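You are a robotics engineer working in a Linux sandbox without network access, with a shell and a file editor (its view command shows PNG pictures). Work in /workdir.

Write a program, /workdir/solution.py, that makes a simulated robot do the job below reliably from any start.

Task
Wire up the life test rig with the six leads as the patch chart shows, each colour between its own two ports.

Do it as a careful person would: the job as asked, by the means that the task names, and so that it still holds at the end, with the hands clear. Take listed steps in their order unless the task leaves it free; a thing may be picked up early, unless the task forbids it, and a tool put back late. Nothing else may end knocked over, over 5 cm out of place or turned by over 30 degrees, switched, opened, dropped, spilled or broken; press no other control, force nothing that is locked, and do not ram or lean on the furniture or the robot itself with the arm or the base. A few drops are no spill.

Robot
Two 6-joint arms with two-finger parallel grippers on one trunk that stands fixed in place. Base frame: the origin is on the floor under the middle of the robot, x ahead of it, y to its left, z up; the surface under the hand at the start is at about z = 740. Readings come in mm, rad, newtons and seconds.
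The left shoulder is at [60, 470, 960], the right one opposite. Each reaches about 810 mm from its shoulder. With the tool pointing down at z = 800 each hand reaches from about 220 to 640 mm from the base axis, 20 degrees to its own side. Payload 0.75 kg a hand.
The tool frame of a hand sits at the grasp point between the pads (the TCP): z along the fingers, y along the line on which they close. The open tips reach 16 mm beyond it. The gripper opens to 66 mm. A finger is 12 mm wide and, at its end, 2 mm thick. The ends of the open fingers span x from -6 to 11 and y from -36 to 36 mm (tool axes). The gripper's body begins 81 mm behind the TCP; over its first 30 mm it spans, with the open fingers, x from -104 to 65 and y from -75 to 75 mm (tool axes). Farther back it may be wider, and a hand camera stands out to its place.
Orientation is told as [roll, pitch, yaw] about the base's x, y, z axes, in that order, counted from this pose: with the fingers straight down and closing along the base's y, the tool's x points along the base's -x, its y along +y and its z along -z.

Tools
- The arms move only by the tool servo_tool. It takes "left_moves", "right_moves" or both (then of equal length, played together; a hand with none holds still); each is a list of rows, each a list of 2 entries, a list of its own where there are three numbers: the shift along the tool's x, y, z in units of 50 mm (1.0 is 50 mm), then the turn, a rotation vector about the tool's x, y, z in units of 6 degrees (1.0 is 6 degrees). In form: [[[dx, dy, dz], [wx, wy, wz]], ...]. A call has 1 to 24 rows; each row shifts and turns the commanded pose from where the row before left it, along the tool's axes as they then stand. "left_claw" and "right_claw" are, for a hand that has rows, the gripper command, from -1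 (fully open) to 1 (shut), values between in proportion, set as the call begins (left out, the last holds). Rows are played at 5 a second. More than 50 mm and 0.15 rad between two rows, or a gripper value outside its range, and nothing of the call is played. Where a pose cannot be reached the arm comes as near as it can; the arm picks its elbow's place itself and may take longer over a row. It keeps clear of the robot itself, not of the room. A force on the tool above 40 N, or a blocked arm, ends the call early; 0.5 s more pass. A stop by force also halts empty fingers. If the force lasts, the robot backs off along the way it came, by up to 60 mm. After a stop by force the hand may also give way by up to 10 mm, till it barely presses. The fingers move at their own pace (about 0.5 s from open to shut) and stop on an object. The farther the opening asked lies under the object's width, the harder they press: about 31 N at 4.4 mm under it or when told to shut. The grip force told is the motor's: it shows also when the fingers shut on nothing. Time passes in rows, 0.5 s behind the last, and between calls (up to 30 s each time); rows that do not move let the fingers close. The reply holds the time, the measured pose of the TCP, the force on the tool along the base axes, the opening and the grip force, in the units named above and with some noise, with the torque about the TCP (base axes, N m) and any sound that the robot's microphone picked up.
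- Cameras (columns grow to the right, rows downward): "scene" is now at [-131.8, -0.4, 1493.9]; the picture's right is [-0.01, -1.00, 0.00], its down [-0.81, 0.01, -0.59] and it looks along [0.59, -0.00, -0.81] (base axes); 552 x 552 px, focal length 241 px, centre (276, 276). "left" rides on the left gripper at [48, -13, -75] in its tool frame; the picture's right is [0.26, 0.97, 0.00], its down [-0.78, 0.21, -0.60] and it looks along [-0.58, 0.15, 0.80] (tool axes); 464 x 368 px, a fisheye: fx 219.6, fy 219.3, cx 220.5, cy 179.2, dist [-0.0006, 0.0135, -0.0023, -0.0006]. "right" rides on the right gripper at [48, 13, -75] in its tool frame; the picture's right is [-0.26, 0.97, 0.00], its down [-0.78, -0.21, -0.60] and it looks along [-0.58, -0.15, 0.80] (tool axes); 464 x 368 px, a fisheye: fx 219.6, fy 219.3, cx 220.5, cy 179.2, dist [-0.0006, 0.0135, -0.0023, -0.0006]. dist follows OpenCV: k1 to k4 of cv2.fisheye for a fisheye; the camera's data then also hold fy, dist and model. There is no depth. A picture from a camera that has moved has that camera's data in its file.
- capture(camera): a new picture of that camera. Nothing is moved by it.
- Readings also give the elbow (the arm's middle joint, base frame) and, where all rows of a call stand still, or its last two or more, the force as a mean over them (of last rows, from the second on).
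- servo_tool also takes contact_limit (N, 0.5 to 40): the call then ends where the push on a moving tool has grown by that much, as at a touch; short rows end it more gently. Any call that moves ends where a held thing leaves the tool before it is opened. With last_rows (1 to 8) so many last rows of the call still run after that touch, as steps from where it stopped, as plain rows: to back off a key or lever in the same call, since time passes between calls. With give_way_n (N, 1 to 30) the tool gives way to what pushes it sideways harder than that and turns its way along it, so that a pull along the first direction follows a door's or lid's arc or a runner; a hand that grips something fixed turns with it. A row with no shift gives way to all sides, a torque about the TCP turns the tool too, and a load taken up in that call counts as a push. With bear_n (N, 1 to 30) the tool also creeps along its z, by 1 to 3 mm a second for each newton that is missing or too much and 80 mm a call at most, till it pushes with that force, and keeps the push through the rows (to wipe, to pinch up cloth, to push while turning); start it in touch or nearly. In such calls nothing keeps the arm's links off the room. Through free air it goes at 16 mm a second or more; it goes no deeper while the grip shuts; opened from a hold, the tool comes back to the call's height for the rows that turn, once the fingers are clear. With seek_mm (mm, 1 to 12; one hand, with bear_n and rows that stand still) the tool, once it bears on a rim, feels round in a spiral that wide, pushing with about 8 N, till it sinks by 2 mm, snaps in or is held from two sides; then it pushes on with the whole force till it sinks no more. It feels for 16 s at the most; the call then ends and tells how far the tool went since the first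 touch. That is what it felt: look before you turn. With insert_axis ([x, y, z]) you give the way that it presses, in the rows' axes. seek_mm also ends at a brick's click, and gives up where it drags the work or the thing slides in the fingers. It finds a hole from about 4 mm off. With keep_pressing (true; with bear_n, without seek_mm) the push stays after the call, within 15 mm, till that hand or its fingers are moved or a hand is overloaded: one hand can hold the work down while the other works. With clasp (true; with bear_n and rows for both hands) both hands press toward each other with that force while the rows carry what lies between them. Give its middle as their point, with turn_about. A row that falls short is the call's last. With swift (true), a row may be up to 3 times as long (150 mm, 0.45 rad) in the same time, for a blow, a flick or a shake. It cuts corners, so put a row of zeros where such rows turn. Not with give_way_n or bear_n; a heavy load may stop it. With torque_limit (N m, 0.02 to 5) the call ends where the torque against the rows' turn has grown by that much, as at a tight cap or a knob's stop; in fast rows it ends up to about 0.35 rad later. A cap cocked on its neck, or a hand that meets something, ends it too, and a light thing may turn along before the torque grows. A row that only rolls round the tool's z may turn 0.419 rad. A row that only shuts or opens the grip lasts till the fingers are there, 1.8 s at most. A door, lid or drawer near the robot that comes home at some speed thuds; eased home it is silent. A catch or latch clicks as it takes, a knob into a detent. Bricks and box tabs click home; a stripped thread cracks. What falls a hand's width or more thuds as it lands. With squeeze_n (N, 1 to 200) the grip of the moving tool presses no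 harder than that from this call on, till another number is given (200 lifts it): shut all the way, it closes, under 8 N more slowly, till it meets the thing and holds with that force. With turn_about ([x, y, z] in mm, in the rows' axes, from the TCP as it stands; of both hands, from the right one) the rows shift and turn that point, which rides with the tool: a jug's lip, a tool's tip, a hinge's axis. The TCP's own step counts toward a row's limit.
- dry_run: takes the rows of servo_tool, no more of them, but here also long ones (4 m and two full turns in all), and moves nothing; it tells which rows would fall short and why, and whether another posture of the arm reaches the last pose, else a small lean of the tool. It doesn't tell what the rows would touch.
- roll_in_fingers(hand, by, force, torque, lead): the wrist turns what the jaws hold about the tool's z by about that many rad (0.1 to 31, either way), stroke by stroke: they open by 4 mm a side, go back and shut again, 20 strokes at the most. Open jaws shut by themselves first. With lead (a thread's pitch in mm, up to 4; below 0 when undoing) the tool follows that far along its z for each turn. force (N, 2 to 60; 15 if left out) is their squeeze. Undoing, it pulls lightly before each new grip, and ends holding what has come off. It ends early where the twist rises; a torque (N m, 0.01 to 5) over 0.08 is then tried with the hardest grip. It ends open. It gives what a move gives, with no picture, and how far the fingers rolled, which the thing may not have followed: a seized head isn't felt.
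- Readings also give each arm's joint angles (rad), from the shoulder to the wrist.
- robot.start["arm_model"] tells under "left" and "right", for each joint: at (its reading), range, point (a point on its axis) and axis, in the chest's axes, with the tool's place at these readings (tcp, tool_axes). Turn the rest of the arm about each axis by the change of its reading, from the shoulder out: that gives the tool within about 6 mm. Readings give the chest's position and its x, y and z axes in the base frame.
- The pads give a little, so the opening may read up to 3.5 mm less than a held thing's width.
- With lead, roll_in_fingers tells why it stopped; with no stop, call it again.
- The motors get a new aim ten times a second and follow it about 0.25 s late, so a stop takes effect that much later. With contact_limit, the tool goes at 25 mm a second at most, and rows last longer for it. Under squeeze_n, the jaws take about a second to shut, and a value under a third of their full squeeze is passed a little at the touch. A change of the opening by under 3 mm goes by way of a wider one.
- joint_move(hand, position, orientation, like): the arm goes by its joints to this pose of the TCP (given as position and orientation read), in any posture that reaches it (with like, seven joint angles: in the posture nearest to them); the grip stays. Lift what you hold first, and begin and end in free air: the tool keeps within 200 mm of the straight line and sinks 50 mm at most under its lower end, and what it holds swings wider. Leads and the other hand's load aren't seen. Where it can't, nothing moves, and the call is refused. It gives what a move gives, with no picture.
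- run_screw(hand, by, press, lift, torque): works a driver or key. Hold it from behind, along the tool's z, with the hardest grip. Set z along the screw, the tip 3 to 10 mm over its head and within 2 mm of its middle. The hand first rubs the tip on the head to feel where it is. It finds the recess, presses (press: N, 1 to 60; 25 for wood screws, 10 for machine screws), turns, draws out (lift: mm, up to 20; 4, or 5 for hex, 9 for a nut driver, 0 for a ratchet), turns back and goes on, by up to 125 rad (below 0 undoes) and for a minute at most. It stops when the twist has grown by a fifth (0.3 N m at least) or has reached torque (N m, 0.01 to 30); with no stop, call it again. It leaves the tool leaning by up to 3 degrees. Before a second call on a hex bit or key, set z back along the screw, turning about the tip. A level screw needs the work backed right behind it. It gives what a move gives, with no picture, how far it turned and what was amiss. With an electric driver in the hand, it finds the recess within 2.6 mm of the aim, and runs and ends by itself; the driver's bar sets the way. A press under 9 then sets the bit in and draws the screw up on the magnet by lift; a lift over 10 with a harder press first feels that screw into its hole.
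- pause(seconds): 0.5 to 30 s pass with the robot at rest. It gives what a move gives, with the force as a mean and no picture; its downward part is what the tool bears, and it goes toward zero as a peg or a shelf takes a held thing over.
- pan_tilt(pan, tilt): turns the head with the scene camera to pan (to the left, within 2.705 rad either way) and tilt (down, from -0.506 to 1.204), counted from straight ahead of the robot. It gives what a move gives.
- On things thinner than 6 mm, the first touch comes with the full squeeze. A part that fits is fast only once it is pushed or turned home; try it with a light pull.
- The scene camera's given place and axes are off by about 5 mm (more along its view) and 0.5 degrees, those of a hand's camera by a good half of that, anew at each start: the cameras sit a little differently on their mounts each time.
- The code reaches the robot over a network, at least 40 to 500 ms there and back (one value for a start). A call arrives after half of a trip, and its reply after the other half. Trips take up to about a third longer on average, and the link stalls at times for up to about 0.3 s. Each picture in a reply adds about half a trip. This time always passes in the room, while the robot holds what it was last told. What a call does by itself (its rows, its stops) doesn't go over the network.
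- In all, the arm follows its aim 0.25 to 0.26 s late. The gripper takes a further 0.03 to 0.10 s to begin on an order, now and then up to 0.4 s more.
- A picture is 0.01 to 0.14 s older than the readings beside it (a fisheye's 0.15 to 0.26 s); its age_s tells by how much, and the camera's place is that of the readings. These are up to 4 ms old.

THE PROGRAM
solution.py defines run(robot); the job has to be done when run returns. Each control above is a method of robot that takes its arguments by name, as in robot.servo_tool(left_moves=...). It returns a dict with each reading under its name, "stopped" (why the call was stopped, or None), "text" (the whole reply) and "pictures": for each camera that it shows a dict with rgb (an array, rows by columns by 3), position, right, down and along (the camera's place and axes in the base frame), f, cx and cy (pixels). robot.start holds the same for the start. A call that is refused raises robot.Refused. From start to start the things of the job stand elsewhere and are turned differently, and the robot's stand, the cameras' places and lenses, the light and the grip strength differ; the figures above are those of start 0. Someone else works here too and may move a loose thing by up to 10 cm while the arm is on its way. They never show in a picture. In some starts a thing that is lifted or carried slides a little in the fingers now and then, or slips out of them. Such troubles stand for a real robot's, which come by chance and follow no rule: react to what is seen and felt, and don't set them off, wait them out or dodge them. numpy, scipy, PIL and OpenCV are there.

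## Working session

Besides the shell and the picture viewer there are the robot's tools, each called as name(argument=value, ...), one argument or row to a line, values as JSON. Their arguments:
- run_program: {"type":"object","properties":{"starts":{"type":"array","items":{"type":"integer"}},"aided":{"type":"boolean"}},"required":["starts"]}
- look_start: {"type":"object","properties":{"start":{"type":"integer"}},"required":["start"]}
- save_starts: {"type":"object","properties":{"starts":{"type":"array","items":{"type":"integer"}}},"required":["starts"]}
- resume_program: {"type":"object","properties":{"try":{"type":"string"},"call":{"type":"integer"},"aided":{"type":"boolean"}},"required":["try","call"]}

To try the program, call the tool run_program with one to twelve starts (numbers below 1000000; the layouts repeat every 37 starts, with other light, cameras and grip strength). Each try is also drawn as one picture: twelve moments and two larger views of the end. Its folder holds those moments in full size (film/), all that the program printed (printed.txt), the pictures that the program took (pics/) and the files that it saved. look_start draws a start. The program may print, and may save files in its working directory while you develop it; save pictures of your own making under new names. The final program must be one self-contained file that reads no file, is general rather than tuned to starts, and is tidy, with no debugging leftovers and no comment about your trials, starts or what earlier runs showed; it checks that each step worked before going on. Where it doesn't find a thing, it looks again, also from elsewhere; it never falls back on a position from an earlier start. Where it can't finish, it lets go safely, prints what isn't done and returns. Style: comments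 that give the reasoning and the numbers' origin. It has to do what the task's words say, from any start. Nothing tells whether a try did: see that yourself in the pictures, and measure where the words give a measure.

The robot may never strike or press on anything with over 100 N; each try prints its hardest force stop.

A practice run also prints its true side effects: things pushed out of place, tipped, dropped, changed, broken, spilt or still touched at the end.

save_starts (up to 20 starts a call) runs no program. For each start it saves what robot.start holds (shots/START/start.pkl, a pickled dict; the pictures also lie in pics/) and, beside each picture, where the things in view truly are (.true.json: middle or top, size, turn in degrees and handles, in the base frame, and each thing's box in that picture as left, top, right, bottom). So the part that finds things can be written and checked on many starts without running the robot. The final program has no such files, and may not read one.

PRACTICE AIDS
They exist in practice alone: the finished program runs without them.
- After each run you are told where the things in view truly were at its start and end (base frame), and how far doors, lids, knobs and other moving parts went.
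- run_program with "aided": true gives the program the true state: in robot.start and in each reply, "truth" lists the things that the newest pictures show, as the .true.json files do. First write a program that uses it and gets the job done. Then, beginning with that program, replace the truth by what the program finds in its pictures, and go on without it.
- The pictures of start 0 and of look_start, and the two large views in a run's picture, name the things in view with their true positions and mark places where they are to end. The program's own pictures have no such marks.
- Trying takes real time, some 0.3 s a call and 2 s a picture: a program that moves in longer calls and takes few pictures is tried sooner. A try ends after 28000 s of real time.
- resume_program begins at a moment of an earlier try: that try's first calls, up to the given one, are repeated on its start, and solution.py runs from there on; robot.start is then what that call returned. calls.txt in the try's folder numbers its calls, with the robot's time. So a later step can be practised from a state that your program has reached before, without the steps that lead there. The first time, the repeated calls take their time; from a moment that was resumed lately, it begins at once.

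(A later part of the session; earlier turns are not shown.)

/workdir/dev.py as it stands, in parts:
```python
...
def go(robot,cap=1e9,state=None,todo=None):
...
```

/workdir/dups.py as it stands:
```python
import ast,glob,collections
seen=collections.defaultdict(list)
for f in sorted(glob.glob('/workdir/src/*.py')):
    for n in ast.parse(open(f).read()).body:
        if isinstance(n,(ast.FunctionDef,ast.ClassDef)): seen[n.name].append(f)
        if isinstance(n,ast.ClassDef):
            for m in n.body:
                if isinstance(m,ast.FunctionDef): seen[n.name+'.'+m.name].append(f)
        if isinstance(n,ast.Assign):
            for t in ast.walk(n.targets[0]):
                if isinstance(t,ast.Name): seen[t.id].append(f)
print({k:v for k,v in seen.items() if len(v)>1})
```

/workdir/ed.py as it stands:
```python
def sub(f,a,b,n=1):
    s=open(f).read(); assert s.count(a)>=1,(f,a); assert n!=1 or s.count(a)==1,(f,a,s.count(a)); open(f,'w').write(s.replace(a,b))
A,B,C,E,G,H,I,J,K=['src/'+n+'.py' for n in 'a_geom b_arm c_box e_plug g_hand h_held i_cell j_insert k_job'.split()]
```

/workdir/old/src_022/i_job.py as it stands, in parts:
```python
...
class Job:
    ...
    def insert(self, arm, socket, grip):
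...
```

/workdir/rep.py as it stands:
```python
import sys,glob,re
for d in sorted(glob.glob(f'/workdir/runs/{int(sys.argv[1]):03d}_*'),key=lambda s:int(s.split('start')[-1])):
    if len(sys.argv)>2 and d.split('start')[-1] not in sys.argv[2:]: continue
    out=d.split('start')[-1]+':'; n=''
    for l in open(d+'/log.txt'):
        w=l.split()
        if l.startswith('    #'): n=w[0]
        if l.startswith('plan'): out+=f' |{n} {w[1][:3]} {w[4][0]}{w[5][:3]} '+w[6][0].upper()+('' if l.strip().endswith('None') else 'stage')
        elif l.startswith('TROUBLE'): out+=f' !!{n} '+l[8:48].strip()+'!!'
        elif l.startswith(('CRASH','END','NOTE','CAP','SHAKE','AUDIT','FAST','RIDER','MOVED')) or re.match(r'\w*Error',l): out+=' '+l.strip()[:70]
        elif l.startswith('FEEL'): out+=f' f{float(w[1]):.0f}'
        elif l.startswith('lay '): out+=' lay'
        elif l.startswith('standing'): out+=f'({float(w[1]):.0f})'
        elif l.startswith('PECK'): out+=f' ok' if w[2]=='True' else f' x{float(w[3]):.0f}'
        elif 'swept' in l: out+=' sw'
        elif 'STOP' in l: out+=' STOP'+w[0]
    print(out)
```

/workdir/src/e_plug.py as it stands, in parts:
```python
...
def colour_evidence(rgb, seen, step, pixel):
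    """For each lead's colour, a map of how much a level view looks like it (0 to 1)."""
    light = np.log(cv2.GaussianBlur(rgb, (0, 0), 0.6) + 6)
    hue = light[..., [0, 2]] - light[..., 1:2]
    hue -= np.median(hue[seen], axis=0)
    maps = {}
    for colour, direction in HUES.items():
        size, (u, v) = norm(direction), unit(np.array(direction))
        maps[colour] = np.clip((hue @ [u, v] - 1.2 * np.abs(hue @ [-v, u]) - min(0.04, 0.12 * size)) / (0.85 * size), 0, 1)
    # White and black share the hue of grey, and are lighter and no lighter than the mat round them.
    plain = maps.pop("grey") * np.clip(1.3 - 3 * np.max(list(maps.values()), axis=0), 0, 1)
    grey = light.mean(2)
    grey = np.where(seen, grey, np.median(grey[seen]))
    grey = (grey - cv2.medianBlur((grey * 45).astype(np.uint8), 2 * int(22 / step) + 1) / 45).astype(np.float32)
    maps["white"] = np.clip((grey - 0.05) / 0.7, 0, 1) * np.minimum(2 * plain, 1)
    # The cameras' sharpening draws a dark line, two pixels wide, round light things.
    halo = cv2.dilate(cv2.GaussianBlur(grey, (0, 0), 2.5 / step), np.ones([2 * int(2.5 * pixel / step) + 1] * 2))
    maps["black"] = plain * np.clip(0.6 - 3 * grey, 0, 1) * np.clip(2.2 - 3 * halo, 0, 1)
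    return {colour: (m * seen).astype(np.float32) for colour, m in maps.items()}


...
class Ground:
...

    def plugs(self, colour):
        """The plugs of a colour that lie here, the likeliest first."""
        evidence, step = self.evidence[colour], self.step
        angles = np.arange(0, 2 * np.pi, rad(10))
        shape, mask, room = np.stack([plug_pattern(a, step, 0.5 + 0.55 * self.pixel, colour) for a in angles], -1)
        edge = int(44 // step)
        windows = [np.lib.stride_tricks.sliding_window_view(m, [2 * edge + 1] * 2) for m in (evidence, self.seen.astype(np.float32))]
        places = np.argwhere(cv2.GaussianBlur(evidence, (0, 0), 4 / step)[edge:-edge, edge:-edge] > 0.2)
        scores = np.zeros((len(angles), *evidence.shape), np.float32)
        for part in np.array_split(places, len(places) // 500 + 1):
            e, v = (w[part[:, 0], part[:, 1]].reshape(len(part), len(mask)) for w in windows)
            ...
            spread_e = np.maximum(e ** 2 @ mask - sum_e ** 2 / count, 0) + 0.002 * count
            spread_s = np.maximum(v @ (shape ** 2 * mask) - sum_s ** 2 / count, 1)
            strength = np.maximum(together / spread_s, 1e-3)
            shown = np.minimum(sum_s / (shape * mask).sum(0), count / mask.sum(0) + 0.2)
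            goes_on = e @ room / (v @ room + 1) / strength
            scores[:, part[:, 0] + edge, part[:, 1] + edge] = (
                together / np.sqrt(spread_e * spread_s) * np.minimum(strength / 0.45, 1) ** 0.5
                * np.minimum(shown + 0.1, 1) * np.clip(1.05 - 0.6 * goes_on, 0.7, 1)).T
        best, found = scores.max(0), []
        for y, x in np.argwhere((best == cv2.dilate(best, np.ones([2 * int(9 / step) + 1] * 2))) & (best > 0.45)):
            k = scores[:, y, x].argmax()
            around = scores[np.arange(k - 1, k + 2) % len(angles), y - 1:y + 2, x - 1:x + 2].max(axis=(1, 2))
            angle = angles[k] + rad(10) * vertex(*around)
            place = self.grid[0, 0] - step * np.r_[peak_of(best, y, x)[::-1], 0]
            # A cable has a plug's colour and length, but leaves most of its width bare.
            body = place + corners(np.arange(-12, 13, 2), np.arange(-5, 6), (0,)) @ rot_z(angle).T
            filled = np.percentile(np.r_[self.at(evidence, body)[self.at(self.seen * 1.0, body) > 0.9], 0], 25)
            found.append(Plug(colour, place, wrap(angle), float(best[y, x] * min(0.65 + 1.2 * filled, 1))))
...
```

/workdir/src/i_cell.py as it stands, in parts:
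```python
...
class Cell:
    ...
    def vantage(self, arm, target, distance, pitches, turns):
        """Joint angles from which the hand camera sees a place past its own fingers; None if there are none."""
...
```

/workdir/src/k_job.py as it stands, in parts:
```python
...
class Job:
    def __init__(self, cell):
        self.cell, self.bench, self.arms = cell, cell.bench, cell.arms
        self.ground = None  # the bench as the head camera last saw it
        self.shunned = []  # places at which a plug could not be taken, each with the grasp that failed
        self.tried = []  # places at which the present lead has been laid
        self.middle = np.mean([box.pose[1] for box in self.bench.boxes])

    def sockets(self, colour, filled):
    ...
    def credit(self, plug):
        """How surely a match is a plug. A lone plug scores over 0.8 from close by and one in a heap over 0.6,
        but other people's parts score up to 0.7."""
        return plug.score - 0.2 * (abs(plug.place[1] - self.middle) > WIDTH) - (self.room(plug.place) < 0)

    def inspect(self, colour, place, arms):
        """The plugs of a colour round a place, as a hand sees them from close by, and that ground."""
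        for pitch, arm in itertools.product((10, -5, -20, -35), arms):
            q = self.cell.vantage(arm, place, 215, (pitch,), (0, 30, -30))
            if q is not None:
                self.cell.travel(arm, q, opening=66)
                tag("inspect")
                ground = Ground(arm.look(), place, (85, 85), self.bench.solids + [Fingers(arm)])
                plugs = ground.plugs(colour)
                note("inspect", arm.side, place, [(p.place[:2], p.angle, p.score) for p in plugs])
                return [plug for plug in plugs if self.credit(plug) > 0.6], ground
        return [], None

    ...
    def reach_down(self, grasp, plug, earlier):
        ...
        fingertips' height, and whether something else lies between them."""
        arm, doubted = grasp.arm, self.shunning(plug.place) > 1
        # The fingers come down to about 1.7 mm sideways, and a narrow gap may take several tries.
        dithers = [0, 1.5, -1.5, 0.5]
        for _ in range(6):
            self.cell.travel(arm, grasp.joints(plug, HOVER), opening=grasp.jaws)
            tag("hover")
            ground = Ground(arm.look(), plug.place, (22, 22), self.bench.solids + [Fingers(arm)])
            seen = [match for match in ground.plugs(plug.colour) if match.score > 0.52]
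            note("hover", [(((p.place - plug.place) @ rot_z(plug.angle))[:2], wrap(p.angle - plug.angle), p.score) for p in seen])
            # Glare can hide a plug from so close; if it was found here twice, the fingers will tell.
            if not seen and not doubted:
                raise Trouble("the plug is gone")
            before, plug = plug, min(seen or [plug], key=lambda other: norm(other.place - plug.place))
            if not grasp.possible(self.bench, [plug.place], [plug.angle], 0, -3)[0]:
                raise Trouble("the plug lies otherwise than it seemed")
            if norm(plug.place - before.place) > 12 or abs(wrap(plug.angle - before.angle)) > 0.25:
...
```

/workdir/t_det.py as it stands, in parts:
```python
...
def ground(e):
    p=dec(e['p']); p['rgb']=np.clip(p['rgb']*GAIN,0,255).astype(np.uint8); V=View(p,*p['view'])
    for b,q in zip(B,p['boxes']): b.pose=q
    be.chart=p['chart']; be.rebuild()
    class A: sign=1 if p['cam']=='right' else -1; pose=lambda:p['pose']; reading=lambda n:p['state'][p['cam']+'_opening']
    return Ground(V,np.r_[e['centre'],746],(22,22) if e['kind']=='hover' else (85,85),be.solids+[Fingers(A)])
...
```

```bash
cd /workdir && python - <<'EOF'
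from ed import *
sub(E,'''    maps["white"] = np.clip((grey - 0.05) / 0.7, 0, 1) * np.minimum(2 * plain, 1)
''','''    # Where the camera is overexposed, white loses that hue.
    glaring = np.clip((rgb.max(2) - 230) / 20, 0, 1) * np.clip((rgb.min(2) - 160) / 30, 0, 1)
    maps["white"] = np.clip((grey - 0.05) / 0.7, 0, 1) * np.clip(2 * plain, glaring, 1)
''')
sub(E,'''    def plugs(self, colour):
        """The plugs of a colour that lie here, the likeliest first."""
''','''    def plugs(self, colour, expected=None):
        """The plugs of a colour that lie here, the likeliest first. Pin and tail look much alike, so a match
        that points against an `expected` plug counts the less, the more clearly that one was seen."""
''')
sub(E,'''        best, found = scores.max(0), []
''','''        if expected:
            scores[np.cos(angles - expected.angle) < -0.5] *= np.interp(expected.score, (0.65, 0.9), (1, 0.65))
        best, found = scores.max(0), []
''')
sub(K,"ground.plugs(plug.colour) if match.score > 0.52]","ground.plugs(plug.colour, plug) if match.score > 0.52]")
sub(K,'''        """The plugs of a colour round a place, as a hand sees them from close by, and that ground."""
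        for pitch, arm in itertools.product((10, -5, -20, -35), arms):
            q = self.cell.vantage(arm, place, 215, (pitch,), (0, 30, -30))
''','''        """The plugs of a colour round a place, as a hand sees them from close by, and that ground.
        After a look in vain the next is from another side, since glare or a cable may have hidden the plug."""
        count = sum(norm(place - other) < 40 for other in self.vain)
        for pitch, arm in itertools.product((*np.roll((10, -5, -20), count // 2), -35), arms):
            q = self.cell.vantage(arm, place, 215, (pitch,), np.roll((0, 40, -40), count))
''')
sub(K,'''                return [plug for plug in plugs if self.credit(plug) > 0.6], ground
''','''                plugs = [plug for plug in plugs if self.credit(plug) > 0.6]
                self.vain += [place] * (not plugs)
                return plugs, ground
''')
sub(K,'''        self.tried = []  # places at which the present lead has been laid
''','''        self.tried = []  # places at which the present lead has been laid
        self.vain = []  # places at which a hand has looked and found nothing
''')
EOF
python t_det.py white v | grep -v "^   "; GAIN="1.75,1.6,1.4" python t_det.py white; GAIN="1.5,1.6,1.8" python t_det.py white;  GAIN="2.2,2.2,2.2" python t_det.py white
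```

```text
white inspect 18 score pct [0.91 0.92 0.94] low 0 rev 6 angle pct [1.47 2.16 5.84] false [(0.95, '028_38:49'), (0.89, '028_42:36'), (0.51, '028_40:29')]
white hover 16 score pct [0.86 0.88 0.92] low 0 rev 7 angle pct [2.06 4.55 6.42] false [(0.94, '028_38:50'), (0, '035_74:35'), (0, '035_74:28')]
white inspect 18 score pct [0.79 0.82 0.93] low 0 rev 6 angle pct [1.37 2.1  5.81] false [(0.94, '028_38:49'), (0.89, '028_42:36'), (0.47, '028_40:29')]
white hover 16 score pct [0.87 0.88 0.92] low 0 rev 7 angle pct [2.02 4.62 6.36] false [(0.94, '028_38:50'), (0, '035_74:35'), (0, '035_74:28')]
white inspect 18 score pct [0.69 0.75 0.93] low 0 rev 6 angle pct [1.55 2.07 5.79] false [(0.95, '028_38:49'), (0.89, '028_42:36'), (0.49, '028_40:29')]
white hover 16 score pct [0.87 0.87 0.92] low 0 rev 7 angle pct [2.   4.59 6.39] false [(0.94, '028_38:50'), (0, '035_74:35'), (0, '035_74:28')]
white inspect 18 score pct [0.   0.   0.89] low 3 rev 6 angle pct [1.46 1.82 1.89] false [(0.93, '028_38:49'), (0.88, '028_42:36'), (0, '035_74:34')]
white hover 16 score pct [0.   0.   0.74] low 4 rev 7 angle pct [1.97 2.31 2.42] false [(0.94, '028_38:50'), (0, '035_74:35'), (0, '035_74:28')]
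```

```bash
cd /workdir && python dups.py; python t_smoke.py 44 s | cut -c1-220; cat t_prep.py | head -20; cat > solution.py <<'EOF'
import sys; sys.path.insert(0,'/workdir')
from dev import *
def run(robot): go(robot, cap=2400)
EOF
```

```text
{}
44 black | r t0 0.2 lay (251 -379) 2.9 239 | r t0 0.6 lay (311 181) 1.0 48 land d280 | l bNEG b1 | l t0 0.2 lay (311 321) 2.1  | l cCOM b1 cpu 5.1 sim 185
44 white land d280 | r c1 b1 | r t0 0.2 lay (371 -399) -1.9  | r sC b1 cpu 1.5 sim 63
44 yellow | l t0 0.2 lay (291 141) -1.6 147 | r t0 -0.4 lay (291 -379) 2.9 220 land d276 | r c2 b1 | r sA b1 cpu 4.0 sim 162
44 blue | l t0 0.2 lay (291 141) -1.6 146 | r t0 -0.4 lay (291 -379) 2.9 220 land d245 | r c3 b1 | r sB b1 cpu 4.5 sim 162
44 red land d274 | l bPOS b1 | l sFEED b1 cpu 1.4 sim 60
44 green | r t0 0.6 lay (311 181) 1.0 39 land d260 | l bEARTH b1 | l sEARTH b1 cpu 3.7 sim 141
swift rows 1168
from pk import *
import dev
class LL:
    def say(s,*a): print(*map(fmt,a))
dev.L=LL()
P=pics('31_44'); st=pickle.load(open('shots/7/start.pkl','rb'))
class Lk:
    readings=st
    def call(s,n,**k): return dict(st,stopped=None)
    def capture(s,c): return dec(P[0])
c=Cell(Lk(),mk()); c.survey=lambda:None; t=time.time(); c.prepare(); print([str(s) for s in c.bench.sockets],time.time()-t)
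```

run_program(
  starts=[151,92,89,61,58,87,122,152,154,157,164,168],
  aided=true,
)

```text
start 151: the program ran to its end; ended at 1458 s after 974 calls; force stops 1, the hardest at 40 N; side effects: none; picture: runs/043_start151/film.png
truly, at the start (base frame, mm): red lead middle [584.0, 478.0, 744.0]; red plug middle [466.0, 420.0, 746.0], turned -54.0 degrees; red plug middle [496.0, 392.0, 746.0], turned -62.0 degrees; green lead middle [461.0, -328.0, 743.0]; green plug middle [331.0, -328.0, 746.0], turned -74.0 degrees; green plug middle [341.0, -364.0, 746.0], turned -74.0 degrees; black lead middle [500.0, -192.0, 748.0]; black plug middle [400.0, -114.0, 746.0], turned -120.0 degrees; black plug middle [381.0, -146.0, 746.0], turned -120.0 degrees; yellow lead middle [597.0, 471.0, 744.0]; yellow plug middle [484.0, 533.0, 746.0], turned -115.0 degrees; yellow plug middle [473.0, 498.0, 747.0], turned -110.0 degrees; blue lead middle [407.0, 350.0, 743.0]; blue plug middle [277.0, 352.0, 746.0], turned -74.0 degrees; blue plug middle [288.0, 315.0, 746.0], turned -74.0 degrees; white lead middle [616.0, -171.0, 743.0]
truly, at the end (base frame, mm): red lead middle [523.0, 183.0, 840.0]; red plug middle [414.0, 98.0, 798.0], turned -176.0 degrees; green lead middle [514.0, 108.0, 849.0]; green plug middle [554.0, 215.0, 813.0], turned -156.0 degrees; green plug middle [411.0, 141.0, 798.0], turned -88.0 degrees; black lead middle [601.0, 61.0, 812.0]; black plug middle [554.0, 20.0, 813.0], turned 77.0 degrees; black plug middle [553.0, 125.0, 814.0], turned -89.0 degrees; yellow lead middle [511.0, -43.0, 830.0]; yellow plug middle [417.0, 55.0, 798.0], turned 6.0 degrees; yellow plug middle [564.0, -63.0, 813.0], turned -79.0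 degrees; blue lead middle [522.0, 16.0, 841.0]; blue plug middle [420.0, 13.0, 798.0], turned -84.0 degrees; blue plug middle [570.0, -105.0, 813.0], turned -85.0 degrees; white lead middle [514.0, -41.0, 812.0]; white plug middle [559.0, -22.0, 813.0], turned 8.0 degrees
filled 12

start 92: the program ran to its end; ended at 1403 s after 874 calls; force stops 0; side effects: none; picture: runs/043_start92/film.png
truly, at the start (base frame, mm): red lead middle [417.0, 313.0, 743.0]; red plug middle [296.0, 346.0, 746.0], turned -103.0 degrees; red plug middle [287.0, 309.0, 746.0], turned -103.0 degrees; green lead middle [498.0, -405.0, 743.0]; green plug middle [374.0, -426.0, 746.0], turned -72.0 degrees; green plug middle [383.0, -463.0, 746.0], turned -70.0 degrees; black lead middle [460.0, -227.0, 743.0]; black plug middle [333.0, -220.0, 746.0], turned -56.0 degrees; black plug middle [355.0, -252.0, 746.0], turned -56.0 degrees; yellow lead middle [493.0, 402.0, 743.0]; yellow plug middle [366.0, 416.0, 746.0], turned -88.0 degrees; yellow plug middle [367.0, 378.0, 746.0], turned -88.0 degrees; blue lead middle [559.0, 193.0, 743.0]; blue plug middle [460.0, 267.0, 746.0], turned -129.0 degrees; blue plug middle [436.0, 237.0, 746.0], turned -129.0 degrees; white lead middle [549.0, -330.0, 743.0]
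truly, at the end (base frame, mm): red lead middle [508.0, 89.0, 810.0]; red plug middle [411.0, 21.0, 798.0], turned 176.0 degrees; red plug middle [562.0, 63.0, 813.0], turned -85.0 degrees; green lead middle [511.0, 110.0, 839.0]; green plug middle [413.0, 64.0, 798.0], turned 86.0 degrees; black lead middle [611.0, -59.0, 822.0]; yellow lead middle [528.0, -36.0, 855.0]; yellow plug middle [561.0, -150.0, 813.0], turned 66.0 degrees; yellow plug middle [409.0, -22.0, 798.0], turned 86.0 degrees; blue lead middle [524.0, -69.0, 858.0]; blue plug middle [407.0, -65.0, 799.0], turned -95.0 degrees; blue plug middle [564.0, -192.0, 813.0], turned -29.0 degrees; white lead middle [516.0, -164.0, 822.0]; white plug middle [405.0, -108.0, 798.0], turned -4.0 degrees; bright switch middle [322.0, 545.0, 744.0], turned -96.0 degrees; switch lead middle [468.0, 545.0, 742.0]
filled 12

start 89: the program ran to its end; ended at 1561 s after 927 calls; force stops 0; side effects: none; picture: runs/043_start89/film.png
truly, at the start (base frame, mm): red lead middle [411.0, 365.0, 743.0]; red plug middle [283.0, 366.0, 746.0], turned -82.0 degrees; red plug middle [288.0, 328.0, 746.0], turned -82.0 degrees; green lead middle [441.0, -330.0, 743.0]; green plug middle [316.0, -304.0, 746.0], turned -93.0 degrees; green plug middle [314.0, -342.0, 746.0], turned -93.0 degrees; black lead middle [425.0, -85.0, 743.0]; black plug middle [296.0, -84.0, 746.0], turned -57.0 degrees; black plug middle [316.0, -116.0, 746.0], turned -57.0 degrees; yellow lead middle [439.0, 447.0, 743.0]; yellow plug middle [322.0, 499.0, 746.0], turned -105.0 degrees; yellow plug middle [312.0, 462.0, 746.0], turned -105.0 degrees; blue lead middle [406.0, 216.0, 743.0]; blue plug middle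 [285.0, 258.0, 746.0], turned -101.0 degrees; blue plug middle [278.0, 221.0, 746.0], turned -101.0 degrees; white lead middle [432.0, -199.0, 743.0]
truly, at the end (base frame, mm): red lead middle [519.0, 170.0, 810.0]; red plug middle [422.0, 104.0, 800.0], turned 180.0 degrees; red plug middle [573.0, 140.0, 813.0], turned -87.0 degrees; green lead middle [512.0, 95.0, 847.0]; green plug middle [571.0, 185.0, 814.0], turned -155.0 degrees; green plug middle [421.0, 147.0, 799.0], turned -1.0 degrees; black lead middle [603.0, 14.0, 814.0]; black plug middle [575.0, 95.0, 814.0], turned -94.0 degrees; black plug middle [552.0, -5.0, 814.0], turned 82.0 degrees; yellow lead middle [538.0, 25.0, 852.0]; yellow plug middle [556.0, -89.0, 814.0], turned -88.0 degrees; yellow plug middle [424.0, 61.0, 799.0], turned 13.0 degrees; blue lead middle [532.0, -27.0, 866.0]; blue plug middle [425.0, 18.0, 799.0], turned 90.0 degrees; blue plug middle [558.0, -131.0, 813.0], turned 179.0 degrees; white lead middle [518.0, -1.0, 850.0]
filled 12

start 61: the program ran to its end; ended at 1553 s after 1057 calls; force stops 0; side effects: none; picture: runs/043_start61/film.png
truly, at the start (base frame, mm): red lead middle [418.0, 210.0, 743.0]; red plug middle [291.0, 219.0, 746.0], turned -83.0 degrees; red plug middle [295.0, 182.0, 746.0], turned -83.0 degrees; green lead middle [443.0, -461.0, 743.0]; green plug middle [321.0, -424.0, 746.0], turned -98.0 degrees; green plug middle [315.0, -462.0, 746.0], turned -98.0 degrees; black lead middle [415.0, -176.0, 743.0]; black plug middle [289.0, -174.0, 746.0], turned -82.0 degrees; black plug middle [294.0, -211.0, 746.0], turned -82.0 degrees; yellow lead middle [457.0, 384.0, 743.0]; yellow plug middle [345.0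, 447.0, 746.0], turned -111.0 degrees; yellow plug middle [332.0, 411.0, 746.0], turned -111.0 degrees; blue lead middle [522.0, 215.0, 744.0]; blue plug middle [413.0, 227.0, 746.0], turned -116.0 degrees; blue plug middle [397.0, 193.0, 746.0], turned -116.0 degrees; white lead middle [453.0, -250.0, 743.0]
truly, at the end (base frame, mm): red lead middle [495.0, 111.0, 815.0]; red plug middle [543.0, 89.0, 814.0], turned -92.0 degrees; red plug middle [409.0, 27.0, 798.0], turned -11.0 degrees; green lead middle [505.0, 139.0, 803.0]; green plug middle [412.0, 71.0, 798.0], turned 168.0 degrees; green plug middle [547.0, 134.0, 814.0], turned -90.0 degrees; black lead middle [605.0, -13.0, 818.0]; black plug middle [558.0, -43.0, 813.0], turned 164.0 degrees; black plug middle [538.0, 44.0, 813.0], turned -99.0 degrees; yellow lead middle [475.0, -114.0, 823.0]; yellow plug middle [406.0, -16.0, 798.0], turned 85.0 degrees; yellow plug middle [546.0, -126.0, 813.0], turned -99.0 degrees; blue lead middle [513.0, -79.0, 841.0]; blue plug middle [540.0, -168.0, 813.0], turned -89.0 degrees; blue plug middle [403.0, -58.0, 799.0], turned -6.0 degrees; white lead middle [508.0, -156.0, 822.0]
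filled 12

start 58: the program ran to its end; ended at 2401 s after 1635 calls; force stops 1, the hardest at 40 N; side effects: none; picture: runs/043_start58/film.png
truly, at the start (base frame, mm): red lead middle [363.0, 205.0, 743.0]; red plug middle [238.0, 236.0, 746.0], turned -95.0 degrees; red plug middle [234.0, 198.0, 746.0], turned -96.0 degrees; green lead middle [408.0, -451.0, 743.0]; green plug middle [284.0, -418.0, 746.0], turned -96.0 degrees; green plug middle [280.0, -456.0, 746.0], turned -96.0 degrees; black lead middle [374.0, -291.0, 743.0]; black plug middle [248.0, -268.0, 746.0], turned -92.0 degrees; black plug middle [247.0, -306.0, 746.0], turned -92.0 degrees; yellow lead middle [401.0, 318.0, 743.0]; yellow plug middle [274.0, 331.0, 746.0], turned -87.0 degrees; yellow plug middle [276.0, 293.0, 746.0], turned -87.0 degrees; blue lead middle [556.0, 235.0, 743.0]; blue plug middle [455.0, 237.0, 746.0], turned -119.0 degrees; blue plug middle [434.0, 204.0, 747.0], turned -116.0 degrees; white lead middle [493.0, -366.0, 743.0]
truly, at the end (base frame, mm): red lead middle [429.0, 92.0, 805.0]; red plug middle [339.0, 32.0, 798.0], turned -175.0 degrees; red plug middle [499.0, 52.0, 813.0], turned -94.0 degrees; green lead middle [461.0, 123.0, 833.0]; green plug middle [334.0, 74.0, 798.0], turned 93.0 degrees; green plug middle [496.0, 97.0, 813.0], turned -98.0 degrees; black lead middle [548.0, -52.0, 806.0]; black plug middle [493.0, -67.0, 813.0], turned 158.0 degrees; black plug middle [502.0, 7.0, 813.0], turned -100.0 degrees; yellow lead middle [393.0, -96.0, 815.0]; yellow plug middle [493.0, -151.0, 814.0], turned -54.0 degrees; yellow plug middle [345.0, -11.0, 799.0], turned 104.0 degrees; blue lead middle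 [406.0, -151.0, 810.0]; blue plug middle [493.0, -193.0, 813.0], turned -9.0 degrees; blue plug middle [276.0, -111.0, 753.0], turned -3.0 degrees; white lead middle [456.0, -162.0, 816.0]
filled 11

start 87: the program ran to its end; ended at 2401 s after 1460 calls; force stops 0; side effects: lt blue lead a is still touched; picture: runs/043_start87/film.png
truly, at the start (base frame, mm): red lead middle [455.0, 285.0, 743.0]; red plug middle [327.0, 286.0, 746.0], turned -82.0 degrees; red plug middle [332.0, 248.0, 746.0], turned -82.0 degrees; green lead middle [423.0, -549.0, 743.0]; green plug middle [306.0, -498.0, 746.0], turned -105.0 degrees; green plug middle [296.0, -535.0, 746.0], turned -105.0 degrees; black lead middle [547.0, -327.0, 743.0]; black plug middle [428.0, -281.0, 746.0], turned -103.0 degrees; black plug middle [420.0, -318.0, 746.0], turned -103.0 degrees; yellow lead middle [563.0, 394.0, 743.0]; yellow plug middle [435.0, 404.0, 746.0], turned -86.0 degrees; yellow plug middle [438.0, 366.0, 746.0], turned -86.0 degrees; blue lead middle [356.0, 211.0, 743.0]; blue plug middle [233.0, 169.0, 746.0], turned -52.0 degrees; blue plug middle [256.0, 139.0, 746.0], turned -52.0 degrees; white lead middle [411.0, -432.0, 743.0]
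truly, at the end (base frame, mm): red lead middle [455.0, 285.0, 743.0]; red plug middle [327.0, 286.0, 746.0], turned -82.0 degrees; red plug middle [332.0, 248.0, 746.0], turned -82.0 degrees; green lead middle [423.0, -549.0, 743.0]; green plug middle [306.0, -498.0, 746.0], turned -105.0 degrees; green plug middle [296.0, -535.0, 746.0], turned -105.0 degrees; black lead middle [566.0, -110.0, 833.0]; black plug middle [521.0, -132.0, 813.0], turned 4.0 degrees; black plug middle [500.0, -26.0, 814.0], turned -122.0 degrees; yellow lead middle [488.0, -134.0, 849.0]; yellow plug middle [354.0, -110.0, 798.0], turned -75.0 degrees; blue lead middle [509.0, -169.0, 842.0]; blue plug middle [372.0, -141.0, 806.0], turned -78.0 degrees; blue plug middle [526.0, -258.0, 814.0], turned -28.0 degrees; white lead middle [455.0, -237.0, 809.0]; white plug middle [523.0, -174.0, 814.0], turned 88.0 degrees
filled 7

start 122: the program ran to its end; ended at 1637 s after 1079 calls; force stops 0; side effects: none; picture: runs/043_start122/film.png
truly, at the start (base frame, mm): red lead middle [362.0, 303.0, 743.0]; red plug middle [257.0, 377.0, 746.0], turned -117.0 degrees; red plug middle [240.0, 343.0, 746.0], turned -117.0 degrees; green lead middle [359.0, -186.0, 743.0]; green plug middle [236.0, -223.0, 746.0], turned -65.0 degrees; green plug middle [252.0, -257.0, 746.0], turned -65.0 degrees; black lead middle [391.0, -81.0, 743.0]; black plug middle [282.0, -124.0, 746.0], turned -59.0 degrees; black plug middle [301.0, -157.0, 746.0], turned -59.0 degrees; yellow lead middle [366.0, 580.0, 743.0]; yellow plug middle [256.0, 515.0, 746.0], turned -51.0 degrees; yellow plug middle [280.0, 485.0, 746.0], turned -51.0 degrees; blue lead middle [397.0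, 252.0, 744.0]; blue plug middle [285.0, 255.0, 746.0], turned -110.0 degrees; blue plug middle [272.0, 219.0, 746.0], turned -110.0 degrees; white lead middle [454.0, -307.0, 743.0]
truly, at the end (base frame, mm): red lead middle [453.0, 108.0, 871.0]; red plug middle [363.0, 150.0, 798.0], turned 89.0 degrees; green lead middle [460.0, 207.0, 880.0]; green plug middle [361.0, 193.0, 799.0], turned 5.0 degrees; black lead middle [544.0, 67.0, 811.0]; black plug middle [493.0, 33.0, 813.0], turned 90.0 degrees; yellow lead middle [478.0, 58.0, 844.0]; yellow plug middle [493.0, -51.0, 813.0], turned -81.0 degrees; yellow plug middle [365.0, 108.0, 798.0], turned 19.0 degrees; blue lead middle [461.0, 29.0, 850.0]; blue plug middle [367.0, 65.0, 798.0], turned 96.0 degrees; blue plug middle [493.0, -93.0, 813.0], turned -87.0 degrees; white lead middle [446.0, 67.0, 831.0]; white plug middle [369.0, 22.0, 798.0], turned 90.0 degrees; white plug middle [493.0, -9.0, 814.0], turned -167.0 degrees; bright switch middle [272.0, 645.0, 744.0], turned -96.0 degrees
filled 12

start 152: the program ran to its end; ended at 1349 s after 850 calls; force stops 0; side effects: none; picture: runs/043_start152/film.png
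truly, at the start (base frame, mm): red lead middle [377.0, 360.0, 743.0]; red plug middle [249.0, 349.0, 746.0], turned -76.0 degrees; red plug middle [258.0, 312.0, 746.0], turned -76.0 degrees; green lead middle [407.0, -409.0, 743.0]; green plug middle [283.0, -380.0, 746.0], turned -95.0 degrees; green plug middle [280.0, -418.0, 746.0], turned -95.0 degrees; black lead middle [370.0, -126.0, 743.0]; black plug middle [248.0, -111.0, 746.0], turned -53.0 degrees; black plug middle [271.0, -141.0, 746.0], turned -53.0 degrees; yellow lead middle [358.0, 492.0, 743.0]; yellow plug middle [230.0, 488.0, 746.0], turned -80.0 degrees; yellow plug middle [237.0, 450.0, 746.0], turned -80.0 degrees; blue lead middle [549.0, 244.0, 743.0]; blue plug middle [425.0, 276.0, 746.0], turned -96.0 degrees; blue plug middle [421.0, 239.0, 746.0], turned -96.0 degrees; white lead middle [451.0, -323.0, 743.0]
truly, at the end (base frame, mm): red lead middle [458.0, 145.0, 811.0]; red plug middle [356.0, 86.0, 799.0], turned 176.0 degrees; red plug middle [503.0, 111.0, 813.0], turned -91.0 degrees; green lead middle [433.0, 121.0, 806.0]; green plug middle [492.0, 155.0, 814.0], turned 42.0 degrees; green plug middle [360.0, 128.0, 799.0], turned 85.0 degrees; black lead middle [555.0, 10.0, 808.0]; black plug middle [493.0, -17.0, 813.0], turned 174.0 degrees; black plug middle [514.0, 67.0, 813.0], turned -79.0 degrees; yellow lead middle [447.0, -24.0, 839.0]; yellow plug middle [353.0, 43.0, 798.0], turned -93.0 degrees; yellow plug middle [493.0, -101.0, 813.0], turned -87.0 degrees; blue lead middle [465.0, -36.0, 859.0]; blue plug middle [350.0, 0.0, 798.0], turned 177.0 degrees; blue plug middle [493.0, -143.0, 813.0], turned 89.0 degrees; white lead middle [450.0, -109.0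, 824.0]
filled 12

start 154: the program ran to its end; ended at 1594 s after 1091 calls; force stops 6, the hardest at 40 N; side effects: none; picture: runs/043_start154/film.png
truly, at the start (base frame, mm): red lead middle [445.0, 419.0, 743.0]; red plug middle [334.0, 482.0, 746.0], turned -111.0 degrees; red plug middle [320.0, 447.0, 746.0], turned -111.0 degrees; green lead middle [423.0, -289.0, 743.0]; green plug middle [320.0, -213.0, 746.0], turned -118.0 degrees; green plug middle [302.0, -247.0, 746.0], turned -118.0 degrees; black lead middle [480.0, -75.0, 743.0]; black plug middle [354.0, -56.0, 746.0], turned -61.0 degrees; black plug middle [373.0, -89.0, 746.0], turned -61.0 degrees; yellow lead middle [571.0, 519.0, 743.0]; yellow plug middle [452.0, 568.0, 746.0], turned -104.0 degrees; yellow plug middle [443.0, 531.0, 746.0], turned -104.0 degrees; blue lead middle [499.0, 339.0, 743.0]; blue plug middle [375.0, 369.0, 746.0], turned -95.0 degrees; blue plug middle [372.0, 331.0, 746.0], turned -95.0 degrees; white lead middle [573.0, -190.0, 743.0]
truly, at the end (base frame, mm): red lead middle [493.0, 136.0, 834.0]; red plug middle [412.0, 194.0, 799.0], turned 7.0 degrees; green lead middle [498.0, 285.0, 808.0]; green plug middle [412.0, 237.0, 798.0], turned -175.0 degrees; green plug middle [565.0, 253.0, 814.0], turned 120.0 degrees; black lead middle [605.0, 119.0, 812.0]; black plug middle [551.0, 80.0, 813.0], turned 85.0 degrees; yellow lead middle [477.0, 88.0, 837.0]; yellow plug middle [412.0, 151.0, 798.0], turned -52.0 degrees; yellow plug middle [545.0, -3.0, 814.0], turned -77.0 degrees; blue lead middle [520.0, 74.0, 840.0]; blue plug middle [542.0, -45.0, 813.0], turned -87.0 degrees; blue plug middle [412.0, 108.0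, 799.0], turned 25.0 degrees; white lead middle [506.0, 82.0, 833.0]; white plug middle [413.0, 65.0, 798.0], turned 99.0 degrees; white plug middle [548.0, 38.0, 813.0], turned -160.0 degrees
filled 12

start 157: the program ran to its end; ended at 1328 s after 840 calls; force stops 0; side effects: none; picture: runs/043_start157/film.png
truly, at the start (base frame, mm): red lead middle [378.0, 381.0, 743.0]; red plug middle [265.0, 417.0, 746.0], turned -117.0 degrees; red plug middle [248.0, 383.0, 746.0], turned -117.0 degrees; green lead middle [568.0, -310.0, 743.0]; green plug middle [440.0, -318.0, 746.0], turned -77.0 degrees; green plug middle [448.0, -356.0, 746.0], turned -77.0 degrees; black lead middle [437.0, -166.0, 743.0]; black plug middle [335.0, -92.0, 746.0], turned -123.0 degrees; black plug middle [314.0, -124.0, 746.0], turned -123.0 degrees; yellow lead middle [405.0, 520.0, 743.0]; yellow plug middle [277.0, 534.0, 746.0], turned -88.0 degrees; yellow plug middle [278.0, 496.0, 746.0], turned -88.0 degrees; blue lead middle [457.0, 338.0, 743.0]; blue plug middle [330.0, 352.0, 746.0], turned -88.0 degrees; blue plug middle [331.0, 314.0, 746.0], turned -88.0 degrees; white lead middle [589.0, -242.0, 743.0]
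truly, at the end (base frame, mm): red lead middle [462.0, 232.0, 812.0]; red plug middle [375.0, 154.0, 798.0], turned -89.0 degrees; red plug middle [507.0, 198.0, 813.0], turned -81.0 degrees; green lead middle [427.0, 254.0, 807.0]; green plug middle [375.0, 197.0, 798.0], turned -5.0 degrees; green plug middle [507.0, 242.0, 813.0], turned -152.0 degrees; black lead middle [544.0, 58.0, 824.0]; black plug middle [509.0, 46.0, 813.0], turned -5.0 degrees; black plug middle [507.0, 153.0, 814.0], turned -93.0 degrees; yellow lead middle [448.0, 61.0, 815.0]; yellow plug middle [374.0, 111.0, 799.0], turned 18.0 degrees; yellow plug middle [506.0, -38.0, 814.0], turned -88.0 degrees; blue lead middle [484.0, 29.0, 861.0]; blue plug middle [505.0, -80.0, 814.0], turned -90.0 degrees; blue plug middle [374.0, 68.0, 798.0], turned 9.0 degrees; white lead middle [442.0, 61.0, 819.0]
filled 12

start 164: the program ran to its end; ended at 1364 s after 873 calls; force stops 0; side effects: none; picture: runs/043_start164/film.png
truly, at the start (base frame, mm): red lead middle [487.0, 424.0, 743.0]; red plug middle [367.0, 471.0, 746.0], turned -103.0 degrees; red plug middle [359.0, 434.0, 746.0], turned -103.0 degrees; green lead middle [564.0, -306.0, 743.0]; green plug middle [440.0, -273.0, 746.0], turned -96.0 degrees; green plug middle [436.0, -311.0, 746.0], turned -96.0 degrees; black lead middle [603.0, -116.0, 743.0]; black plug middle [504.0, -40.0, 746.0], turned -96.0 degrees; black plug middle [500.0, -77.0, 746.0], turned -96.0 degrees; yellow lead middle [571.0, 482.0, 743.0]; yellow plug middle [483.0, 575.0, 746.0], turned -128.0 degrees; yellow plug middle [460.0, 545.0, 746.0], turned -128.0 degrees; blue lead middle [518.0, 321.0, 743.0]; blue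 plug middle [395.0, 338.0, 746.0], turned -98.0 degrees; blue plug middle [390.0, 300.0, 746.0], turned -98.0 degrees; white lead middle [458.0, -171.0, 743.0]
truly, at the end (base frame, mm): red lead middle [582.0, 153.0, 825.0]; red plug middle [459.0, 142.0, 799.0], turned 89.0 degrees; red plug middle [591.0, 214.0, 813.0], turned -83.0 degrees; green lead middle [562.0, 161.0, 838.0]; green plug middle [461.0, 185.0, 799.0], turned -4.0 degrees; black lead middle [639.0, 96.0, 799.0]; black plug middle [589.0, 69.0, 814.0], turned -90.0 degrees; black plug middle [594.0, 169.0, 813.0], turned -83.0 degrees; yellow lead middle [538.0, 87.0, 815.0]; yellow plug middle [456.0, 99.0, 798.0], turned -155.0 degrees; yellow plug middle [590.0, -15.0, 813.0], turned -19.0 degrees; blue lead middle [560.0, 20.0, 870.0]; blue plug middle [454.0, 56.0, 798.0], turned 108.0 degrees; blue plug middle [591.0, -56.0, 813.0], turned -86.0 degrees; white lead middle [560.0, -18.0, 833.0]; white plug middle [590.0, 27.0, 813.0], turned -72.0 degrees
filled 12

start 168: the program ran to its end; ended at 1250 s after 856 calls; force stops 0; side effects: none; picture: runs/043_start168/film.png
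truly, at the start (base frame, mm): red lead middle [493.0, 334.0, 743.0]; red plug middle [373.0, 380.0, 746.0], turned -103.0 degrees; red plug middle [365.0, 343.0, 746.0], turned -103.0 degrees; green lead middle [434.0, -256.0, 743.0]; green plug middle [310.0, -240.0, 746.0], turned -84.0 degrees; green plug middle [305.0, -279.0, 746.0], turned -92.0 degrees; black lead middle [492.0, -116.0, 792.0]; black plug middle [427.0, -162.0, 746.0], turned -50.0 degrees; black plug middle [451.0, -191.0, 746.0], turned -50.0 degrees; yellow lead middle [423.0, 490.0, 743.0]; yellow plug middle [297.0, 464.0, 746.0], turned -70.0 degrees; yellow plug middle [310.0, 428.0, 746.0], turned -70.0 degrees; blue lead middle [442.0, 228.0, 743.0]; blue plug middle [333.0, 281.0, 746.0], turned -107.0 degrees; blue plug middle [322.0, 244.0, 746.0], turned -107.0 degrees; white lead middle [532.0, -260.0, 743.0]
truly, at the end (base frame, mm): red lead middle [502.0, 159.0, 814.0]; red plug middle [402.0, 80.0, 799.0], turned -178.0 degrees; red plug middle [560.0, 140.0, 814.0], turned -87.0 degrees; green lead middle [502.0, 174.0, 816.0]; green plug middle [401.0, 123.0, 798.0], turned 89.0 degrees; black lead middle [524.0, 77.0, 816.0]; black plug middle [538.0, -7.0, 813.0], turned 163.0 degrees; yellow lead middle [484.0, 9.0, 813.0]; yellow plug middle [401.0, 38.0, 798.0], turned 92.0 degrees; yellow plug middle [540.0, -91.0, 813.0], turned -90.0 degrees; blue lead middle [493.0, -109.0, 813.0]; blue plug middle [542.0, -133.0, 813.0], turned -96.0 degrees; blue plug middle [402.0, -5.0, 798.0], turned 2.0 degrees; white lead middle [495.0, -58.0, 829.0]; white plug middle [401.0, -48.0, 799.0], turned 1.0 degrees; white plug middle [539.0, -49.0, 814.0], turned -89.0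 degrees
filled 12
```

```bash
cd /workdir && cp -r src src_043 && sed -i "s/elif 'swept' in l: out+=' sw'/elif l.startswith('  draw 9'): out+=' OUT'/; s/({float(w\[1\]):.0f})/({float(w[1]):.1f})/" rep.py && python rep.py 43 | sed 's/ |#[0-9]* [a-z]* [a-zA-Z0-9]* [LR]stage/ s/g'
```

```text
58: s s |#97 bla bNEG L f2 ok(0.5) s |#160 bla cCOM L f4 ok(0.8) |#205 whi c1 R f-10 x0 x9 f-4 ok(0.2) s |#325 whi sC R f-3 ok(0.1) s s |#422 yel c2 R f-6 x9 f-0 ok(-2.2) s |#530 yel sA R f-2 ok(-0.2) s s |#620 blu c3 R f-13 f-14 f-14 f-14 f-20 f-22 f-22 f-24 f-23 f-23 f-24 f-25 f-17 f-11 x17 f-5 x10 !!#823 the plug sits askew in the fingers!! lay |#841 blu c3 R f-19 f-22 f-22 f-23 f-24 f-35 f-32 f-36 f-36 f-37 f-37 f-38 f-38 f-40 f-28 f-30 f-29 f-30 !!#1038 the plug does not go in!! lay |#1054 blu c3 R f-1 ok(-0.7) !!#1108 no plug to be had!! !!#1116 no plug to be had!! s |#1141 blu sB R f-2 ok(1.9) OUT f-7 x9 f-8 x14 f-25 STOP#1257 f-18 !!#1265 the plug sits askew in the fingers!! lay |#1280 red bPOS L f-1 x10 f-7 x12 f-34 f-26 !!#1385 the plug sits askew in the fingers!! lay |#1401 red bPOS L f1 ok(0.2) |#1444 red sFEE L f1 ok(-0.0) s s |#1542 gre bEAR L f2 ok(-0.2) |#1584 gre sEAR L f2 ok(0.1) s CAP END 11 t 2401.20 cpu 87.11
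61: s s |#99 bla bNEG L f1 ok(-0.2) s |#162 bla cCOM L f0 x1 ok(0.2) |#209 whi c1 R f-2 ok(0.9) s |#274 whi sC R !!#285 the plug sits askew in the fingers!! lay |#297 whi sC R !!#300 the plug is gone!! |#305 whi sC R !!#316 the plug sits askew in the fingers!! lay |#328 whi sC R !!#331 the plug is gone!! |#336 whi sC R f-2 ok(0.0) s s |#431 yel c2 R f-1 ok(0.7) s |#494 yel sA R f-2 ok(-1.3) s RIDER 3484.80 s |#607 blu c3 R f-1 ok(-0.3) s |#676 blu sB R f-13 x9 f1 ok(1.4) |#763 red bPOS L f4 ok(1.7) OUT f-2 ok(0.5) |#836 red sFEE L f1 ok(0.1) s s |#931 gre bEAR L f-2 x9 f0 ok(1.0) |#1015 gre sEAR L f1 ok(0.4) END 12 t 1552.60 cpu 56.12
87: s s |#98 bla bNEG L f2 ok(0.6) s s s s s s |#269 bla cCOM R f-1 ok(-0.1) |#308 whi c1 R f-2 ok(-0.6) |#352 whi sC R f-4 ok(-1.2) s s |#451 yel c2 R STOP#463 !!#463 the plug slipped out of the fingers!! s |#497 yel c2 R f-9 x10 f-20 f-33 f-25 f-28 f-25 f-28 f-25 f-31 !!#624 the plug sits askew in the fingers!! lay |#641 yel c2 R f-3 x1 x0 x0 f0 x-0 x9 f-3 x10 f-2 x9 f-2 x13 f-28 f-30 !!#828 the plug sits askew in the fingers!! lay |#846 yel c2 R f-1 ok(0.9) s |#916 yel sA R !!#926 the fingers closed to 9.3 mm, not on a p!! s |#952 yel sA R f-2 ok(0.3) s s |#1042 blu c3 R f-8 x4 f-1 x5 f-3 x14 f-20 f-24 f-18 f-19 f-20 f-24 !!#1181 the plug sits askew in the fingers!! lay |#1200 blu c3 R f-3 ok(-0.5) MOVED sample 0.76 (-15.0 -20.0 0.27) s |#1307 blu sB R f-3 x0 x-0 x0 f-2 x9 f-6 x4 f-0 x5 f-0 x5 f-1 x8 f-23 CAP END 7 t 2400.50 cpu 75.92
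89: s s |#95 bla bNEG L !!#106 the plug sits askew in the fingers!! lay |#121 bla bNEG L f-0 ok(1.3) s |#181 bla cCOM L f-3 ok(0.8) |#238 whi c1 R f-0 ok(0.0) s |#303 whi sC R f-3 x9 f-2 ok(-0.6) s s |#435 yel c2 R f1 ok(0.4) |#481 yel sA R f-2 ok(0.3) s s |#572 blu c3 R f0 ok(-0.1) |#613 blu sB R f-4 ok(0.4) |#663 red bPOS L f1 ok(-0.3) |#704 red sFEE L f1 ok(1.0) s s |#801 gre bEAR L f3 x1 x0 ok(1.2) s |#880 gre sEAR L f1 ok(0.5) END 12 t 1560.10 cpu 50.85
92: s s |#97 bla bNEG L f0 ok(1.8) OUT f1 ok(1.3) s |#185 bla cCOM L f1 ok(0.6) |#224 whi c1 R !!#227 the plug is gone!! |#232 whi c1 R !!#235 the plug is gone!! |#240 whi c1 R f-0 ok(0.2) s |#300 whi sC R !!#303 the plug is gone!! |#308 whi sC R f-1 ok(0.0) s s |#405 yel c2 R f-3 ok(0.4) |#445 yel sA R f-0 ok(0.6) s s |#537 blu c3 R f-0 ok(0.5) |#581 blu sB R f-4 ok(0.0) |#624 red bPOS L !!#627 the plug is gone!! |#632 red bPOS L f-1 ok(-0.3) |#677 red sFEE L f0 ok(0.1) s s |#769 gre bEAR L f0 ok(0.3) |#812 gre sEAR L !!#823 the plug sits askew in the fingers!! lay |#834 gre sEAR L f-0 ok(0.2) END 12 t 1402.20 cpu 53.05
122: s s |#94 bla bNEG L f1 ok(-0.0) s |#160 bla cCOM L f-0 ok(-0.2) |#204 whi c1 R !!#215 the plug sits askew in the fingers!! lay |#232 whi c1 R f-1 ok(-1.0) s s |#318 whi sC R f1 ok(-0.0) s s |#410 yel c2 R f3 ok(0.7) s |#471 yel sA R f-0 ok(0.8) s |#541 blu c3 R f-2 ok(-1.0) s s |#631 blu sB R f0 ok(-0.1) s |#703 red bPOS L f-0 ok(-0.0) s |#772 red sFEE L f-1 x2 ok(-0.6) s s |#871 gre bEAR L f-5 x8 f-0 x9 f-20 f-28 !!#972 the plug sits askew in the fingers!! lay |#989 gre bEAR L f-0 ok(0.1) |#1035 gre sEAR L f-2 x0 ok(-0.1) END 12 t 1636.30 cpu 58.82
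151: s s |#94 bla bNEG L f-1 ok(0.5) s |#159 bla cCOM L f-1 ok(-0.2) s |#223 whi c1 R f-2 STOP#255 ok(0.7) s |#287 whi sC R f-1 ok(0.1) s RIDER 3479.96 RIDER 4772.24 s |#397 yel c2 R f0 ok(0.2) s |#457 yel sA R f-1 ok(-0.1) s s |#547 blu c3 R f-1 x0 x-0 ok(2.1) OUT f0 ok(2.8) OUT f0 ok(-0.6) s |#672 blu sB R !!#683 the plug sits askew in the fingers!! lay |#695 blu sB R f-1 ok(-0.5) |#734 red bPOS L f-1 ok(-0.9) |#776 red sFEE L f-1 ok(-0.4) s s |#869 gre bEAR L f0 ok(0.3) s |#934 gre sEAR L f-1 ok(-0.0) END 12 t 1457.50 cpu 57.39
152: s |#71 bla bNEG L f-0 ok(0.1) s |#131 bla cCOM L !!#142 the plug sits askew in the fingers!! lay |#154 bla cCOM L f-0 ok(-0.5) |#192 whi c1 R f-1 ok(0.6) s |#254 whi sC R f-1 ok(0.2) s s |#354 yel c2 R f-2 ok(-0.1) s |#415 yel sA R f-2 ok(-0.3) s s |#509 blu c3 R f-1 x0 ok(0.3) |#555 blu sB R f-2 ok(0.0) |#596 red bPOS L f-1 x2 ok(-0.3) s |#665 red sFEE L f-1 ok(0.5) s s |#764 gre bEAR L f-2 ok(-0.1) |#808 gre sEAR L f-0 ok(0.6) END 12 t 1348.60 cpu 48.53
154: s s |#92 bla bNEG L f-1 ok(0.1) |#133 bla cCOM L !!#136 the plug lies otherwise than it seemed!! s s |#182 bla cCOM L f-1 ok(0.3) s |#247 whi c1 R f-1 ok(0.2) s |#312 whi sC R f-1 ok(-0.2) s |#384 yel c2 R f-1 ok(0.8) |#426 yel sA R f0 x1 ok(2.2) STOP#470 OUT STOP#471 f-2 ok(2.3) STOP#508 OUT STOP#509 STOP#510 STOP#511 f-2 x0 x0 x0 f-4 x0 x-0 x-0 !!#572 the plug does not go in!! lay |#585 yel sA R f1 x0 x1 ok(0.6) s |#676 blu c3 R f-0 ok(0.4) |#716 blu sB R f-2 ok(0.1) |#763 red bPOS L f-0 ok(0.1) s |#831 red sFEE L f-2 ok(2.4) OUT f0 ok(-0.3) s s |#953 gre bEAR L f1 ok(0.5) s |#1017 gre sEAR L f-0 x1 ok(1.7) OUT f-0 x0 ok(-0.4) END 12 t 1594.20 cpu 58.79
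157: s |#68 bla bNEG L f0 ok(-0.1) s |#136 bla cCOM L f-1 x0 x-0 x1 f-0 ok(0.1) s |#224 whi c1 R f-3 ok(0.4) |#267 whi sC R f-1 ok(0.3) s s |#358 yel c2 R f-2 ok(0.6) |#403 yel sA R f-2 ok(0.7) s s |#495 blu c3 R f-2 x8 f0 ok(0.1) |#579 blu sB R f-1 ok(-0.4) |#623 red bPOS L f0 ok(-0.3) s |#685 red sFEE L f-1 ok(-0.0) s |#759 gre bEAR L f0 ok(-0.0) |#802 gre sEAR L f0 ok(-0.1) END 12 t 1327.20 cpu 46.26
164: s s |#95 bla bNEG L f0 ok(0.2) s |#156 bla cCOM L f0 ok(0.6) |#198 whi c1 R f-1 ok(-0.3) s |#259 whi sC R f-0 ok(0.3) s |#331 yel c2 R f-2 x0 x1 ok(-0.2) s |#404 yel sA R f-1 ok(0.4) s s |#501 blu c3 R f-1 ok(-0.0) |#546 blu sB R f-1 ok(0.3) |#586 red bPOS L f0 ok(-1.0) s s |#683 red sFEE L f-1 ok(-0.7) s |#756 gre bEAR L f0 ok(-0.3) s |#817 gre sEAR L f-2 ok(-1.7) END 12 t 1363.80 cpu 49.74
168: s s !!#72 the plug is gone!! s |#103 bla bNEG L f4 ok(-0.1) |#146 bla cCOM L f3 ok(0.7) |#185 whi c1 R f-2 ok(0.7) |#228 whi sC R f-7 ok(0.0) s s |#332 yel c2 R f-1 ok(1.0) |#375 yel sA R f-1 ok(0.1) s s |#468 blu c3 R f-1 ok(0.2) |#510 blu sB R f-0 ok(0.6) |#556 red bPOS L f1 x1 x1 x1 f1 ok(0.1) s |#649 red sFEE L f1 ok(-0.3) s s |#746 gre bEAR L f2 ok(-0.6) |#789 gre sEAR L !!#804 the plug sits askew in the fingers!! lay |#816 gre sEAR L f3 ok(0.6) END 12 t 1249.90 cpu 52.28
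```

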